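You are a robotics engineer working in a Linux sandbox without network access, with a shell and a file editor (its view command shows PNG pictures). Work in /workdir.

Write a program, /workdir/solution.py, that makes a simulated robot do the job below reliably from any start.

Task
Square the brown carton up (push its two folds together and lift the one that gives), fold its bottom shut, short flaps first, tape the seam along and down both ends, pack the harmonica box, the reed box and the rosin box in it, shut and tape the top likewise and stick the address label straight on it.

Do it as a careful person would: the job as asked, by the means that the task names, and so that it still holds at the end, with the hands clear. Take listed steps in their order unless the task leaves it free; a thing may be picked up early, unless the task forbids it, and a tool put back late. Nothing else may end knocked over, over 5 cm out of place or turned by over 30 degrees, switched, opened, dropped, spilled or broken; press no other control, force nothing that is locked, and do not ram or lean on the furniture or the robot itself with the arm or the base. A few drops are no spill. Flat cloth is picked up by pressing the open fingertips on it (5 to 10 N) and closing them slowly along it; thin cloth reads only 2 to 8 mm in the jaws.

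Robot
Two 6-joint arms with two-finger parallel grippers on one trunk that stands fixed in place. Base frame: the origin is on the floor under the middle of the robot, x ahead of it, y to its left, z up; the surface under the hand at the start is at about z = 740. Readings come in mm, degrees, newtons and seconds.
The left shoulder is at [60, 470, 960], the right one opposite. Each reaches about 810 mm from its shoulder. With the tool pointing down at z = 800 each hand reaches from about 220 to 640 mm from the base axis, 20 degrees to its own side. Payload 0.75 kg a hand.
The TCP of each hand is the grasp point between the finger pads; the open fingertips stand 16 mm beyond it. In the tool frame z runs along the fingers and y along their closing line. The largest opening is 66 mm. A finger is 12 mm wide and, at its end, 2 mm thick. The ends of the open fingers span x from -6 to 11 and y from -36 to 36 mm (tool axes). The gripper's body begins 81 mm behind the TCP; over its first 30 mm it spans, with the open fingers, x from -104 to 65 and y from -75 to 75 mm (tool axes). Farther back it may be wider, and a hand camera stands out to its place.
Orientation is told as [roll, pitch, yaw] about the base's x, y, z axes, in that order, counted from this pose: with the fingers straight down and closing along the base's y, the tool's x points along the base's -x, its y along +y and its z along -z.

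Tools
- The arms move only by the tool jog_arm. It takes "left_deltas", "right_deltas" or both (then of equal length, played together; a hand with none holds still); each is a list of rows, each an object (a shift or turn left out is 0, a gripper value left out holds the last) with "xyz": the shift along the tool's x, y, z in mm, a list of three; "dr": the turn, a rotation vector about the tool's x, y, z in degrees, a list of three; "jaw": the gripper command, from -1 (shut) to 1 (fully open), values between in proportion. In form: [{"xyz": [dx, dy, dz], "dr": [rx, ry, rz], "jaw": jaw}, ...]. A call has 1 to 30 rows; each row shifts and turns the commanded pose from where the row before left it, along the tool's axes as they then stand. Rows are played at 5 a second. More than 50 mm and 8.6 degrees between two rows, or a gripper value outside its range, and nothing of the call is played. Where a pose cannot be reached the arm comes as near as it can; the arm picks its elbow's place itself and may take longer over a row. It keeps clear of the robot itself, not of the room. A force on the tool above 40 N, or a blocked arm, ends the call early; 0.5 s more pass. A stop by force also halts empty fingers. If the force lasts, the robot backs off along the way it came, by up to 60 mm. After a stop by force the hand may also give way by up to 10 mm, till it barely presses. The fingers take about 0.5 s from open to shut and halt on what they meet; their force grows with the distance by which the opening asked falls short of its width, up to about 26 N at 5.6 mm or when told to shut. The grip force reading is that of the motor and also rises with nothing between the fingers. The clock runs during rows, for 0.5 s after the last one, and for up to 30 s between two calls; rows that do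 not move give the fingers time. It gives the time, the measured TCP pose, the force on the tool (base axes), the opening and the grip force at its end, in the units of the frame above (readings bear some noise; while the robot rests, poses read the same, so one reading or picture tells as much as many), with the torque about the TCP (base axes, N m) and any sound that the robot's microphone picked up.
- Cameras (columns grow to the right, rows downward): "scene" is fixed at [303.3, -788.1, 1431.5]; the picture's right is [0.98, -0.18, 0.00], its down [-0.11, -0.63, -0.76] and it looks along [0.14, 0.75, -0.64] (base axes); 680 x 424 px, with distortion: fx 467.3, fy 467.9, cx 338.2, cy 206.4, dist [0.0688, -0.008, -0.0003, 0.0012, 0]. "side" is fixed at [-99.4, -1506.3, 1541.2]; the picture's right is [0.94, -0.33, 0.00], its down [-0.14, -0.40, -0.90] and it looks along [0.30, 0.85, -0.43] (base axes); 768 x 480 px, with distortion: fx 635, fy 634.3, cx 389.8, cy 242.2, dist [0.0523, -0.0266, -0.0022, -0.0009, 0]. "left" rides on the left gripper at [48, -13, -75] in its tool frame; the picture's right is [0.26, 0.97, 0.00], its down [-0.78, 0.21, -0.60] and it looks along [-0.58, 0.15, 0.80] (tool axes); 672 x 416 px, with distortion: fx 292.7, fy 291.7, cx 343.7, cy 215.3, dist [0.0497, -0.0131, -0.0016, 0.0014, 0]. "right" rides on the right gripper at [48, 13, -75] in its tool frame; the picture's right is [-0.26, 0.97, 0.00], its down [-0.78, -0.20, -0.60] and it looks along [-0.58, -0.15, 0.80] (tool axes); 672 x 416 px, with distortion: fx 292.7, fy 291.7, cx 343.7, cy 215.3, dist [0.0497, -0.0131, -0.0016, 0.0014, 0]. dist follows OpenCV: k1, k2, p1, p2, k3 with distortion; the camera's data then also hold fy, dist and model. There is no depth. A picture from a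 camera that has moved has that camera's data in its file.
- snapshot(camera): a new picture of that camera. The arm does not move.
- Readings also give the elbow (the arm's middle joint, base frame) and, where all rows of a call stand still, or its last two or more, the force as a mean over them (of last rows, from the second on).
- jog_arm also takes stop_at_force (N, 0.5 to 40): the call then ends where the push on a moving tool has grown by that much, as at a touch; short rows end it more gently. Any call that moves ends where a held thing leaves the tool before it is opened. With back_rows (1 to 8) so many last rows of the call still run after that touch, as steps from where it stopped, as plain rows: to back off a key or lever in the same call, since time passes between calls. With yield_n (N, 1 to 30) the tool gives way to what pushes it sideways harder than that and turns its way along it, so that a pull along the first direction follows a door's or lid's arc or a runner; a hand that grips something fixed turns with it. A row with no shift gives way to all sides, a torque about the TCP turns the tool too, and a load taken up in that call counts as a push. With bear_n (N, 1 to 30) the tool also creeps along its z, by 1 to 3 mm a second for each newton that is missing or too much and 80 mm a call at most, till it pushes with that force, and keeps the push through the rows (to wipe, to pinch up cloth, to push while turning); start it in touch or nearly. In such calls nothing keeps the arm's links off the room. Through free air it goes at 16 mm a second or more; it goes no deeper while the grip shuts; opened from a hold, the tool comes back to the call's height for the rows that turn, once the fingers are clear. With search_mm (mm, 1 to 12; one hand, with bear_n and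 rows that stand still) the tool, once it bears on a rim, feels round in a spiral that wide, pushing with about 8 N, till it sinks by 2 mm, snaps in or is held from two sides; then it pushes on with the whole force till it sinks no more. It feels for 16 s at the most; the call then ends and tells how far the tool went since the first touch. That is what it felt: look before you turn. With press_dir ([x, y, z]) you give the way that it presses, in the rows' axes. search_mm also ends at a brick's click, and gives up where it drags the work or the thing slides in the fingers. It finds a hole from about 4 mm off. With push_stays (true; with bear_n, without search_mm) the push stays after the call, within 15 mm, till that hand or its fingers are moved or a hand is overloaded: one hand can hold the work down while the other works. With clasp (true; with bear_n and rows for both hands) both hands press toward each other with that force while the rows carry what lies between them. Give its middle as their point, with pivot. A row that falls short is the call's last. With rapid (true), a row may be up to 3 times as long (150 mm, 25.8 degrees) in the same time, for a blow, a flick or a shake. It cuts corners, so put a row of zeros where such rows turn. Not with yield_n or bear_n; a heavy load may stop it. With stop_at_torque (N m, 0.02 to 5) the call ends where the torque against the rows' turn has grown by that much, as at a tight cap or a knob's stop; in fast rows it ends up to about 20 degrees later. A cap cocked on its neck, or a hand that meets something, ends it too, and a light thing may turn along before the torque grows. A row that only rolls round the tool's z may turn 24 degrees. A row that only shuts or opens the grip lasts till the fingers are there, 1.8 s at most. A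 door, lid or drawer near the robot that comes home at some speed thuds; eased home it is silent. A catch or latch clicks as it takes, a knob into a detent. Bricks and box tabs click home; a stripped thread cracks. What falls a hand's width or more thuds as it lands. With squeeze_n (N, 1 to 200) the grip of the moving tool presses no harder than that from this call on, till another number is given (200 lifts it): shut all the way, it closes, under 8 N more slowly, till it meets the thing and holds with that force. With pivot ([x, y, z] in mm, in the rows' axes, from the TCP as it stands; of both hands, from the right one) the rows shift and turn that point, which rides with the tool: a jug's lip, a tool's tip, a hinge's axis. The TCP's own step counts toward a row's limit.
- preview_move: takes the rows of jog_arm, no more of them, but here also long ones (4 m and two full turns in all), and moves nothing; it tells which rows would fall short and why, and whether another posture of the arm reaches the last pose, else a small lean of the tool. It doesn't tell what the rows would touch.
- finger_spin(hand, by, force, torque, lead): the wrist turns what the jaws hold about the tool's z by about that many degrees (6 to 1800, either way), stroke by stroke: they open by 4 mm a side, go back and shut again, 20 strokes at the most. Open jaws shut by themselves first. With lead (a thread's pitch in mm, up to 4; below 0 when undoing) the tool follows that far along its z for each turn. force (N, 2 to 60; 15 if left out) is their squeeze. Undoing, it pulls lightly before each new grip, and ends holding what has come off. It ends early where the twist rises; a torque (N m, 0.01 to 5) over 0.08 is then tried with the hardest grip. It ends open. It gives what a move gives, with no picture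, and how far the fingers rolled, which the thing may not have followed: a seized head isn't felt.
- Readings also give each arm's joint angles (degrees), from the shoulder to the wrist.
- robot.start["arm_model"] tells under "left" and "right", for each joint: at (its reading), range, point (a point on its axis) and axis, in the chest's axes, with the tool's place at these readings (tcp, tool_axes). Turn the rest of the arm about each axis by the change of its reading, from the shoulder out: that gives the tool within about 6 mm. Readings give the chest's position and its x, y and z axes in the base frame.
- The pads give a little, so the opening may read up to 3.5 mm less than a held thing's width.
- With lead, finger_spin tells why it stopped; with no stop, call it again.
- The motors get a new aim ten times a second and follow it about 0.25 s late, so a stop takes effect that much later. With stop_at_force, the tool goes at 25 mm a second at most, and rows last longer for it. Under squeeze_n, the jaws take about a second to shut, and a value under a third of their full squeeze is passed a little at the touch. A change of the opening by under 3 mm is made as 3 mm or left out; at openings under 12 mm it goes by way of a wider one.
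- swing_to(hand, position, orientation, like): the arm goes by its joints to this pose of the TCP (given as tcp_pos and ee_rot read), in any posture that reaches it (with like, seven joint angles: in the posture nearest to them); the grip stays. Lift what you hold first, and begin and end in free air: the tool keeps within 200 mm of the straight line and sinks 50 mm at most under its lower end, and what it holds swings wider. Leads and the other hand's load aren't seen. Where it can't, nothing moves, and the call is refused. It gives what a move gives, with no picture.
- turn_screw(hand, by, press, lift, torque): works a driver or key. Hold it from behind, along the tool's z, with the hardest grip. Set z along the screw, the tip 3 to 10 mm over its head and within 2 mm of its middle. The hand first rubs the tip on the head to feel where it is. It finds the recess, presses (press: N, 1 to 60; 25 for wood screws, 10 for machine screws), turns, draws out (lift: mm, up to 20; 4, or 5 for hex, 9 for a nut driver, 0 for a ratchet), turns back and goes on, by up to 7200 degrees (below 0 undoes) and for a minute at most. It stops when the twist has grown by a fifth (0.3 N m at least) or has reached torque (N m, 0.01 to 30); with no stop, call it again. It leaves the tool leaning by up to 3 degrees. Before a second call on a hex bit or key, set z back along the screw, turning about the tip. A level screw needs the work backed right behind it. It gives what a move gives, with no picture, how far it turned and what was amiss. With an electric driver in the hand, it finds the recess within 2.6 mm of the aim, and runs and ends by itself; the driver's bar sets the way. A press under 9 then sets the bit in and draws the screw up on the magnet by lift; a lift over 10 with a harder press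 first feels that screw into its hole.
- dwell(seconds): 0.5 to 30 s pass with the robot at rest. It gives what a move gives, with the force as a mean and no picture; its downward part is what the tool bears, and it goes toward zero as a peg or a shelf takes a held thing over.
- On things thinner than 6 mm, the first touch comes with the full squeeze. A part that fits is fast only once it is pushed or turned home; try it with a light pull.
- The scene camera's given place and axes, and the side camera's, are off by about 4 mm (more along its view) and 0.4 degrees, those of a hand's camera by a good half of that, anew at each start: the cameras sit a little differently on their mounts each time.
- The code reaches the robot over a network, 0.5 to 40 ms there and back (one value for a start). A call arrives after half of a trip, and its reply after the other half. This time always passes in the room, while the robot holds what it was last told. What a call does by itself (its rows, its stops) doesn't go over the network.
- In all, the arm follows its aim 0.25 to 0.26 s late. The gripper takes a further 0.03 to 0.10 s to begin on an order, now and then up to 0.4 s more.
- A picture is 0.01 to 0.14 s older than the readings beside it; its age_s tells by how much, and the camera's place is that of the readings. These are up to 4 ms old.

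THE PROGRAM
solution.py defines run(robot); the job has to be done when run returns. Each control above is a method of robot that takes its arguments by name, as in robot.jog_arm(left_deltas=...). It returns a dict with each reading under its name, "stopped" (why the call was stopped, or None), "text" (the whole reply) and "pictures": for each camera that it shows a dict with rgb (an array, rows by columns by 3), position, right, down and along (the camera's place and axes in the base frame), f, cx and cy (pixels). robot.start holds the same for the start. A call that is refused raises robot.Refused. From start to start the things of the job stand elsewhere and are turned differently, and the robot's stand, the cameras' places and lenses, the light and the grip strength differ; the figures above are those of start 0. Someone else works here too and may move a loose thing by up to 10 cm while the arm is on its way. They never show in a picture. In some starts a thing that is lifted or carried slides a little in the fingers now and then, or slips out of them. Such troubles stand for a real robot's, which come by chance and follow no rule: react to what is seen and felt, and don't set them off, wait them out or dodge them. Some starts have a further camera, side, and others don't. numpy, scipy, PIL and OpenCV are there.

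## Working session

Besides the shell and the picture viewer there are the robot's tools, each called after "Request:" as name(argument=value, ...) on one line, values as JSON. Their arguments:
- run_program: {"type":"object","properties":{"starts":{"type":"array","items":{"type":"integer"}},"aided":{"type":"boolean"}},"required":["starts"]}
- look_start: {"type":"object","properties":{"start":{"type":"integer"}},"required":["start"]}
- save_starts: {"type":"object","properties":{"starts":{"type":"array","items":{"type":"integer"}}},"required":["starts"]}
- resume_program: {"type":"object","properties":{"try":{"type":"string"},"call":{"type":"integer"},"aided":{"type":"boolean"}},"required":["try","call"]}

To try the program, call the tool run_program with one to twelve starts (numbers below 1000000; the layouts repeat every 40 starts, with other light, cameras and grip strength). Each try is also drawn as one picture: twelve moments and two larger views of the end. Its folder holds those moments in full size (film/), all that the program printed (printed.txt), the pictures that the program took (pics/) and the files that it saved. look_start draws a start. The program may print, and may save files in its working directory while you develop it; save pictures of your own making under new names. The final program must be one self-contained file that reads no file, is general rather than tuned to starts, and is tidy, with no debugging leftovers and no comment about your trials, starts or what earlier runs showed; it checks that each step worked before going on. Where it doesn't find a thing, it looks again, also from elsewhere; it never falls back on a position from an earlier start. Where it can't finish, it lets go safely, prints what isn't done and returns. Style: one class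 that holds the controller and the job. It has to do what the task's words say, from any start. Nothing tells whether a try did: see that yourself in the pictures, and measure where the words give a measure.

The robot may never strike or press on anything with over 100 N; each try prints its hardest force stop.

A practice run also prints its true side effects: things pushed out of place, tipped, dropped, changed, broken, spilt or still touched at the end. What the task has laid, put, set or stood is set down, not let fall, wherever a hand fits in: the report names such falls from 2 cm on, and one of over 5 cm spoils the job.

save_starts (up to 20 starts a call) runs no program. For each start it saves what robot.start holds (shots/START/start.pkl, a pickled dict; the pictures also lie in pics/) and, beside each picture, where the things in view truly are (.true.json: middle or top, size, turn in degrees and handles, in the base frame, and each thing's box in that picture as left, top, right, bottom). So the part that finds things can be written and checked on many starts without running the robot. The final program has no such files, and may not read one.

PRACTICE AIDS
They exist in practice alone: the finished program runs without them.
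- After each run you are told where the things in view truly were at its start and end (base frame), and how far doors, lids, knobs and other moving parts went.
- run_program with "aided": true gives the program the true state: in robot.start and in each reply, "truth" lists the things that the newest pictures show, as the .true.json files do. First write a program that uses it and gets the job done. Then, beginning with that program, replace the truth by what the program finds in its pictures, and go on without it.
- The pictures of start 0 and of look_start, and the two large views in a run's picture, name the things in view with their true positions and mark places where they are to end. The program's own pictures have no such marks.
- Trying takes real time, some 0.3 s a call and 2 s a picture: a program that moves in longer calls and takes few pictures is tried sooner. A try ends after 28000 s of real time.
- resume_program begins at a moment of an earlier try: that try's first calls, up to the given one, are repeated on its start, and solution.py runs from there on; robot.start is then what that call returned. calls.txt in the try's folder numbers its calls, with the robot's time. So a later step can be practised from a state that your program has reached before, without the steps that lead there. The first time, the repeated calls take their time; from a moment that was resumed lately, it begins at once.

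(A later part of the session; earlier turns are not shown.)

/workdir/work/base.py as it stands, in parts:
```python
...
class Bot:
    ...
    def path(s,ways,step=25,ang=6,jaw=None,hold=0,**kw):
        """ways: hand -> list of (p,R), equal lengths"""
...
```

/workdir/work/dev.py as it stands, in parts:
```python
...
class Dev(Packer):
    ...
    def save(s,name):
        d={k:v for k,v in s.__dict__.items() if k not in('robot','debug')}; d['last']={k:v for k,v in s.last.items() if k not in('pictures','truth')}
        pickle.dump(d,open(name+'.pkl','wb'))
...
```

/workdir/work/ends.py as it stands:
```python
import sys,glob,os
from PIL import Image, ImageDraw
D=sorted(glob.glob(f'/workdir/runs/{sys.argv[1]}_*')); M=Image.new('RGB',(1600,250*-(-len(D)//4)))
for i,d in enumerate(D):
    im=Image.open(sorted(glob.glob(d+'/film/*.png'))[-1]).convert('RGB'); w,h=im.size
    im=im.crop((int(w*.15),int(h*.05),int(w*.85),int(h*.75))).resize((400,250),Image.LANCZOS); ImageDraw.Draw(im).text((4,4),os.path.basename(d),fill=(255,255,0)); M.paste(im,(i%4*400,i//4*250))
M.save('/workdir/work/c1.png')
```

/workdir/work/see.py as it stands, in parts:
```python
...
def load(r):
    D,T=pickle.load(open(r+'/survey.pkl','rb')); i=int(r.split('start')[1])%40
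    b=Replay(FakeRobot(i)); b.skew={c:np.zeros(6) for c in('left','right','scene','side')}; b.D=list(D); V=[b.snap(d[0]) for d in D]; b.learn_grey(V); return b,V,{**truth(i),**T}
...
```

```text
truly, parts that move: brown carton left bottom flap turns from 90 (shut) to 0 (open) degrees: 0 at the start, 0 to 149.9 on the way, 89.7 at the end; brown carton front bottom flap turns from 90 (shut) to 0 (open) degrees: 0 at the start, 0 to 90.3 on the way, 90 at the end; brown carton left wall turns from 90 (shut) to 0 (open) degrees: 2 at the start, 2 to 135 on the way, 89.1 at the end; brown carton back bottom flap turns from 90 (shut) to 0 (open) degrees: 0 at the start, -1.5 to 90.3 on the way, 90 at the end; brown carton back wall turns from 90 (shut) to 0 (open) degrees: 178 at the start, 45 to 178 on the way, 90.9 at the end; brown carton right bottom flap turns from 90 (shut) to 0 (open) degrees: -0 at the start, -0 to 147.3 on the way, 89.7 at the end; brown carton left top flap turns from 90 (shut) to 0 (open) degrees: 0 at the start, 0 to 147.7 on the way, 90 at the end; brown carton front top flap turns from 90 (shut) to 0 (open) degrees: 0 at the start, -0.8 to 90.3 on the way, 90.2 at the end
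Couldn't put the rosin box aside: a move was stopped: stopped in row 6 (left hand): the held thing left the tool; the commanded pose is now the measured one.

start 254: the program ran to its end; ended at 1697 s after 844 calls; force stops 0; side effects: none; picture: runs/106_start254/film.png
truly, at the start (base frame, mm): harmonica box middle [241.0, 19.0, 755.0], turned -108.0 degrees; brown carton inside top [256.0, -225.0, 828.0], turned -86.0 degrees; reed box middle [401.0, -13.0, 753.0], turned 57.0 degrees; rosin box middle [348.0, 146.0, 754.0], turned 59.0 degrees; address label middle [581.0, -91.0, 815.0], turned -68.0 degrees; brown carton front top flap middle [394.0, -215.0, 742.0], turned to 0.0 degrees (shut 90.0, open 0.0); brown carton back top flap middle [406.0, -385.0, 752.0], turned to 0.0 degrees (shut 90.0, open 0.0); brown carton back wall middle [312.0, -391.0, 752.0], turned to 178.0 degrees (shut 90.0, open 0.0); brown carton left top flap middle [387.0, -181.0, 749.0], turned to 0.0 degrees (shut 90.0, open 0.0); brown carton left wall middle [298.0, -187.0, 749.0], turned to 2.0 degrees (shut 90.0, open 0.0); brown carton right top flap middle [404.0, -420.0, 745.0], turned to -0.0 degrees (shut 90.0, open 0.0); brown carton right wall middle [314.0, -427.0, 745.0], turned to 2.0 degrees (shut 90.0, open 0.0); brown carton front bottom flap middle [206.0, -229.0, 742.0], turned to 0.0 degrees (shut 90.0, open 0.0); brown carton back bottom flap middle [218.0, -398.0, 752.0], turned to 0.0 degrees (shut 90.0, open 0.0); brown carton left bottom flap middle [208.0, -193.0, 749.0], turned to 0.0 degrees (shut 90.0, open 0.0); brown carton right bottom flap middle [225.0, -433.0, 745.0], turned to -0.0 degrees (shut 90.0, open 0.0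)
truly, at the end (base frame, mm): brown carton middle [393.0, 87.0, 792.0], turned -43.0 degrees; address label middle [312.0, -12.0, 845.0], turned 48.0 degrees; blue tape gun middle [390.0, -599.0, 769.0], turned 9.0 degrees
truly, parts that move: brown carton front top flap turns from 90 (shut) to 0 (open) degrees: 0 at the start, -1.1 to 90.3 on the way, 90.2 at the end; brown carton back top flap turns from 90 (shut) to 0 (open) degrees: 0 at the start, 0 to 90.3 on the way, 90.3 at the end; brown carton back wall turns from 90 (shut) to 0 (open) degrees: 178 at the start, 45 to 178 on the way, 92.2 at the end; brown carton left top flap turns from 90 (shut) to 0 (open) degrees: 0 at the start, 0 to 148.4 on the way, 90 at the end; brown carton left wall turns from 90 (shut) to 0 (open) degrees: 2 at the start, 2 to 135 on the way, 87.8 at the end; brown carton right top flap turns from 90 (shut) to 0 (open) degrees: -0 at the start, -0 to 149.4 on the way, 90.6 at the end; brown carton right wall turns from 90 (shut) to 0 (open) degrees: 2 at the start, 2 to 135 on the way, 87.8 at the end; brown carton front bottom flap turns from 90 (shut) to 0 (open) degrees: 0 at the start, 0 to 90.3 on the way, 90 at the end

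start 255: the program ran to its end; ended at 1572 s after 797 calls; force stops 0; side effects: none; picture: runs/106_start255/film.png
truly, at the start (base frame, mm): brown carton middle [440.0, -215.0, 742.0], turned -90.0 degrees; harmonica box middle [330.0, 67.0, 755.0], turned -67.0 degrees; brown carton inside top [395.0, -215.0, 828.0], turned -90.0 degrees; reed box middle [442.0, -11.0, 753.0], turned 35.0 degrees; rosin box middle [411.0, 188.0, 754.0], turned -53.0 degrees; address label middle [570.0, 20.0, 815.0], turned -90.0 degrees; brown carton left bottom flap middle [350.0, -180.0, 749.0], turned to 0.0 degrees (shut 90.0, open 0.0); brown carton front bottom flap middle [346.0, -215.0, 742.0], turned to 0.0 degrees (shut 90.0, open 0.0); brown carton left wall middle [440.0, -180.0, 749.0], turned to 2.0 degrees (shut 90.0, open 0.0); brown carton back bottom flap middle [346.0, -385.0, 752.0], turned to 0.0 degrees (shut 90.0, open 0.0); brown carton back wall middle [440.0, -385.0, 752.0], turned to 178.0 degrees (shut 90.0, open 0.0); brown carton left top flap middle [530.0, -180.0, 749.0], turned to 0.0 degrees (shut 90.0, open 0.0); brown carton right bottom flap middle [350.0, -420.0, 745.0], turned to -0.0 degrees (shut 90.0, open 0.0); brown carton front top flap middle [534.0, -215.0, 742.0], turned to 0.0 degrees (shut 90.0, open 0.0); label feeder middle [596.0, 20.0, 777.0], turned -90.0 degrees; brown carton right wall middle [440.0, -420.0, 745.0], turned to 2.0 degrees (shut 90.0, open 0.0)
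truly, at the end (base frame, mm): brown carton middle [446.0, -102.0, 792.0], turned -47.0 degrees; address label middle [348.0, -185.0, 845.0], turned -137.0 degrees; brown carton right top flap middle [436.0, -218.0, 838.0], turned to 91.8 degrees (shut 90.0, open 0.0); brown carton back top flap middle [350.0, -190.0, 843.0], turned to 90.3 degrees (shut 90.0, open 0.0); blue tape gun middle [470.0, -635.0, 769.0], turned 9.0 degrees; brown carton right wall middle [465.0, -250.0, 792.0], turned to 90.2 degrees (shut 90.0, open 0.0); brown carton back wall middle [318.0, -219.0, 792.0], turned to 89.8 degrees (shut 90.0, open 0.0); brown carton front top flap middle [415.0, -131.0, 843.0], turned to 90.2 degrees (shut 90.0, open 0.0); brown carton left top flap middle [328.0, -103.0, 839.0], turned to 90.0 degrees (shut 90.0, open 0.0); brown carton back bottom flap middle [350.0, -190.0, 742.0], turned to 90.0 degrees (shut 90.0, open 0.0)
truly, parts that move: brown carton left bottom flap turns from 90 (shut) to 0 (open) degrees: 0 at the start, 0 to 149.4 on the way, 89.7 at the end; brown carton front bottom flap turns from 90 (shut) to 0 (open) degrees: 0 at the start, 0 to 90.3 on the way, 90 at the end; brown carton left wall turns from 90 (shut) to 0 (open) degrees: 2 at the start, 2 to 135 on the way, 90.2 at the end; brown carton back bottom flap turns from 90 (shut) to 0 (open) degrees: 0 at the start, -1.5 to 90.3 on the way, 90 at the end; brown carton back wall turns from 90 (shut) to 0 (open) degrees: 178 at the start, 45 to 178 on the way, 89.8 at the end; brown carton left top flap turns from 90 (shut) to 0 (open) degrees: 0 at the start, 0 to 135.8 on the way, 90 at the end; brown carton right bottom flap turns from 90 (shut) to 0 (open) degrees: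 -0 at the start, -0 to 146.9 on the way, 89.7 at the end; brown carton front top flap turns from 90 (shut) to 0 (open) degrees: 0 at the start, -0.9 to 90.3 on the way, 90.2 at the end
Couldn't pack the reed box: a move was stopped: stopped in row 7 (left hand): the held thing left the tool; the commanded pose is now the measured one.
```

```bash
cd /workdir; cmp solution.py work/solution_v17.py && echo same; python3 work/ends.py 106; cp work/c1.png work/c2.png; cat > work/packed.py <<'EOF'
import sys,glob,os,json,numpy as np,cv2
from PIL import Image, ImageDraw
D=sorted(glob.glob(f'/workdir/runs/{sys.argv[1]}_*')); M=Image.new('RGB',(1600,250*-(-len(D)//4)))
for i,d in enumerate(D):
    best=None
    for f in sorted(glob.glob(d+'/pics/*_left.json'),key=lambda f:int(os.path.basename(f).split('_')[0])):
        p=json.load(open(f))
        if p['along'][2]<-.95 and p['position'][2]>1080 and abs(p['position'][1])<160 and p['position'][0]<450: best=f
    im=Image.open(best[:-4]+'png').convert('RGB').resize((400,250),Image.LANCZOS); ImageDraw.Draw(im).text((4,4),os.path.basename(d)+' '+os.path.basename(best),fill=(255,255,0)); M.paste(im,(i%4*400,i//4*250))
M.save('/workdir/work/c1.png')
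EOF
python3 work/packed.py 106
```

```text
same
```

View /workdir/work/c2.png

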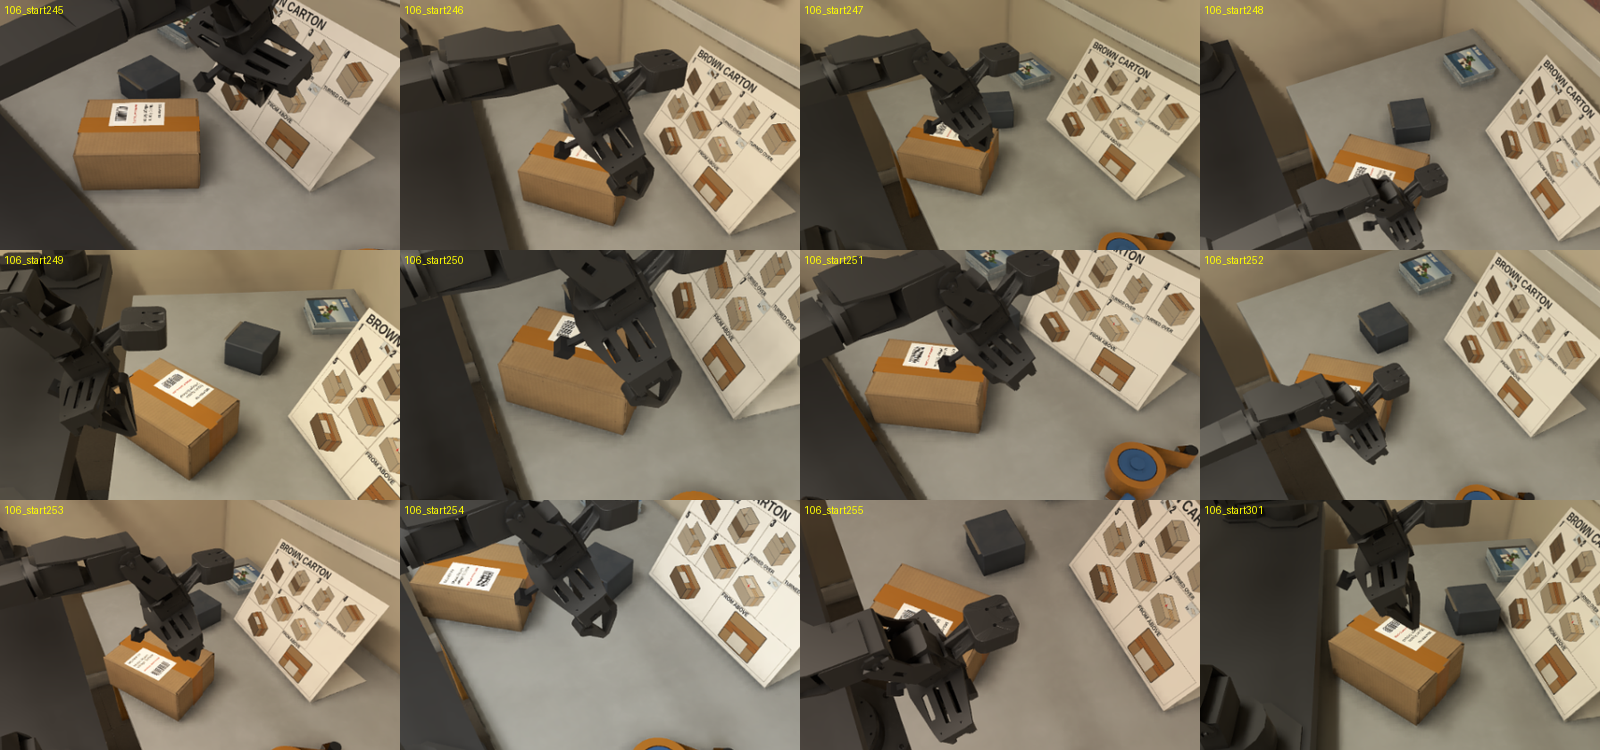

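View /workdir/work/c1.png

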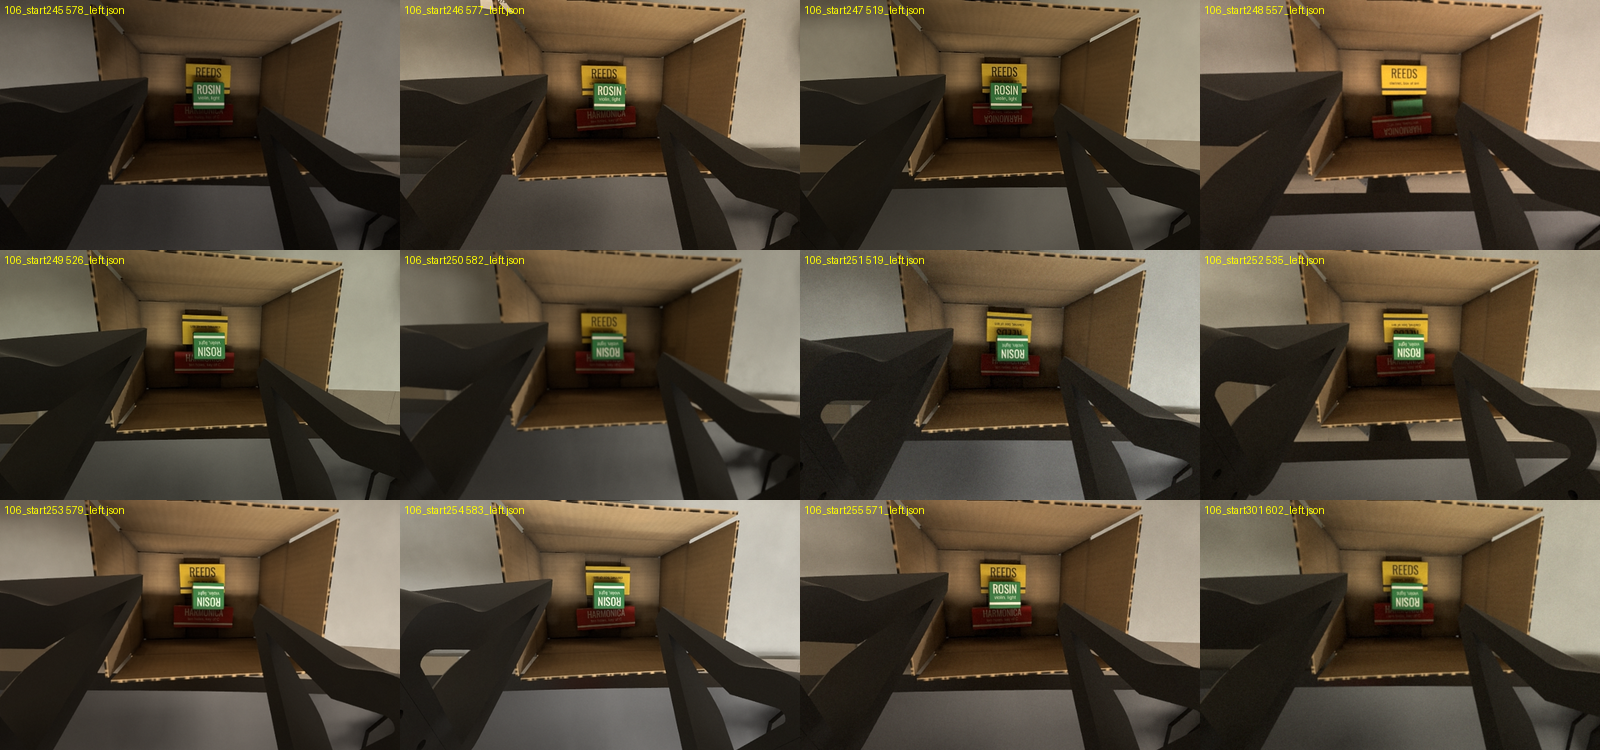

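```bash
cd /workdir && cmp solution.py work/solution_v17.py && echo identical && python3 -m py_compile solution.py && wc -l solution.py && grep -nE "open\(|pickle|truth|np\.load|imread|imwrite|TODO|DEBUG" solution.py | head; grep -nE "^(class|def|import|from) " solution.py
```

```text
identical
2378 solution.py
2:import contextlib
3:import itertools
4:import math
5:import re
6:from types import SimpleNamespace
8:import cv2
9:import numpy as np
10:from scipy.sparse.csgraph import dijkstra
11:from scipy.spatial.transform import Rotation
60:def vec(*values):
64:def unit(v):
68:def sin(angle):
72:def cos(angle):
76:def wrap(angle, period=360):
80:def heading(v):
84:def rx(a):
88:def ry(a):
92:def rz(a):
96:def turn(rotvec):
100:def turn_between(a, b):
105:def lean(azimuth, tilt, roll=0):
110:def tip_at(point, axes):
117:def touching(point, axes, toward):
123:def give(hand, q, force, point):
130:def pressing(hand, pose, force, point=(0, 0, 16)):
137:def wiping(hand, poses):
144:def shifted(pose, by):
148:def backed(pose, by):
153:def placed(frame, pose):
158:def seen_from(frame, pose):
163:def camera_pose(picture):
168:def linkage(hand, q):
181:def forward(hand, q):
185:def inverse(hand, pose):
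203:def slack(q):
208:def legs(a, b):
217:def strides(hand, a, b):
226:def sag(hand, q):
235:def distance(a, b):
240:def part(ways, first, last=None):
244:def block(middle, size, yaw=0):
249:def blocks(frame, *boxes):
254:def wall_beyond(end):
259:def room_between(balls, boxes):
268:def carried(frame, balls):
273:def level(x, y, z, yaw):
277:def yaw_of(frame):
281:def between(start, end, count):
287:def apart(a, b):
292:def lattice(xs, ys, zs, radius=4):
296:def rim_of(length, breadth, heights):
315:def taping(top, grasp, high=96, low=32, force=0, dabbing=False):
344:def stop(roll, push=0.35, slid=0, back=0, up=0):
349:def poke(angle, push, back=0, up=0):
356:def fork(roll, angle, slid=0, push=0.35, back=0, up=0):
366:def stopping(roll):
370:def poking():
374:def forking(roll, angle=14):
379:def bending(roll, slid):
384:def drag_holds(*tilts, asides=(0,)):
396:def on_tube(box, along, tilt, roll, back=0):
406:def sheared(shear):
411:def on_flap(top, side, angle, tilt, roll, back=0, shear=0):
419:def on_label(label, pinch, tilt, back=0, up=0):
426:def pinch_of(grasp):
431:def peeling(label, pinch, tilt):
435:def label_place(top, hand, side):
439:def laying(label, pinch):
443:def pinning(label, *hold):
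453:def cuboid(xs, ys, zs):
457:def drum(x, y, radius, zs):
461:def panels(angle, upper, lower):
475:def flat_shape():
486:def tube_shape(angle):
490:def upturned_shape(near, right, far, left, shear=0):
495:def upright_shape(*flaps):
499:def box_shape(*size):
503:def gun_shape():
508:def overturned_shape():
514:def on_edge(roll):
519:def edge_shape(roll):
525:def label_shape():
529:def thing(shape, colour, frame, extras=(), spread=LYING):
537:def moved(known, frame, spread=LYING):
541:def small_box(name, frame, height):
547:def footprint(box, frame, margin=0):
553:def project(view, eye, points):
564:def sample(image, pixels, beyond=0):
569:def likeness(view, colour):
585:def outline(solids, eye, spacing):
606:def screened(points, eye, boxes):
616:def plane(height):
621:def edges(view, colour, pixels, outward, reach):
638:class Packer:
2377:def run(robot):
```

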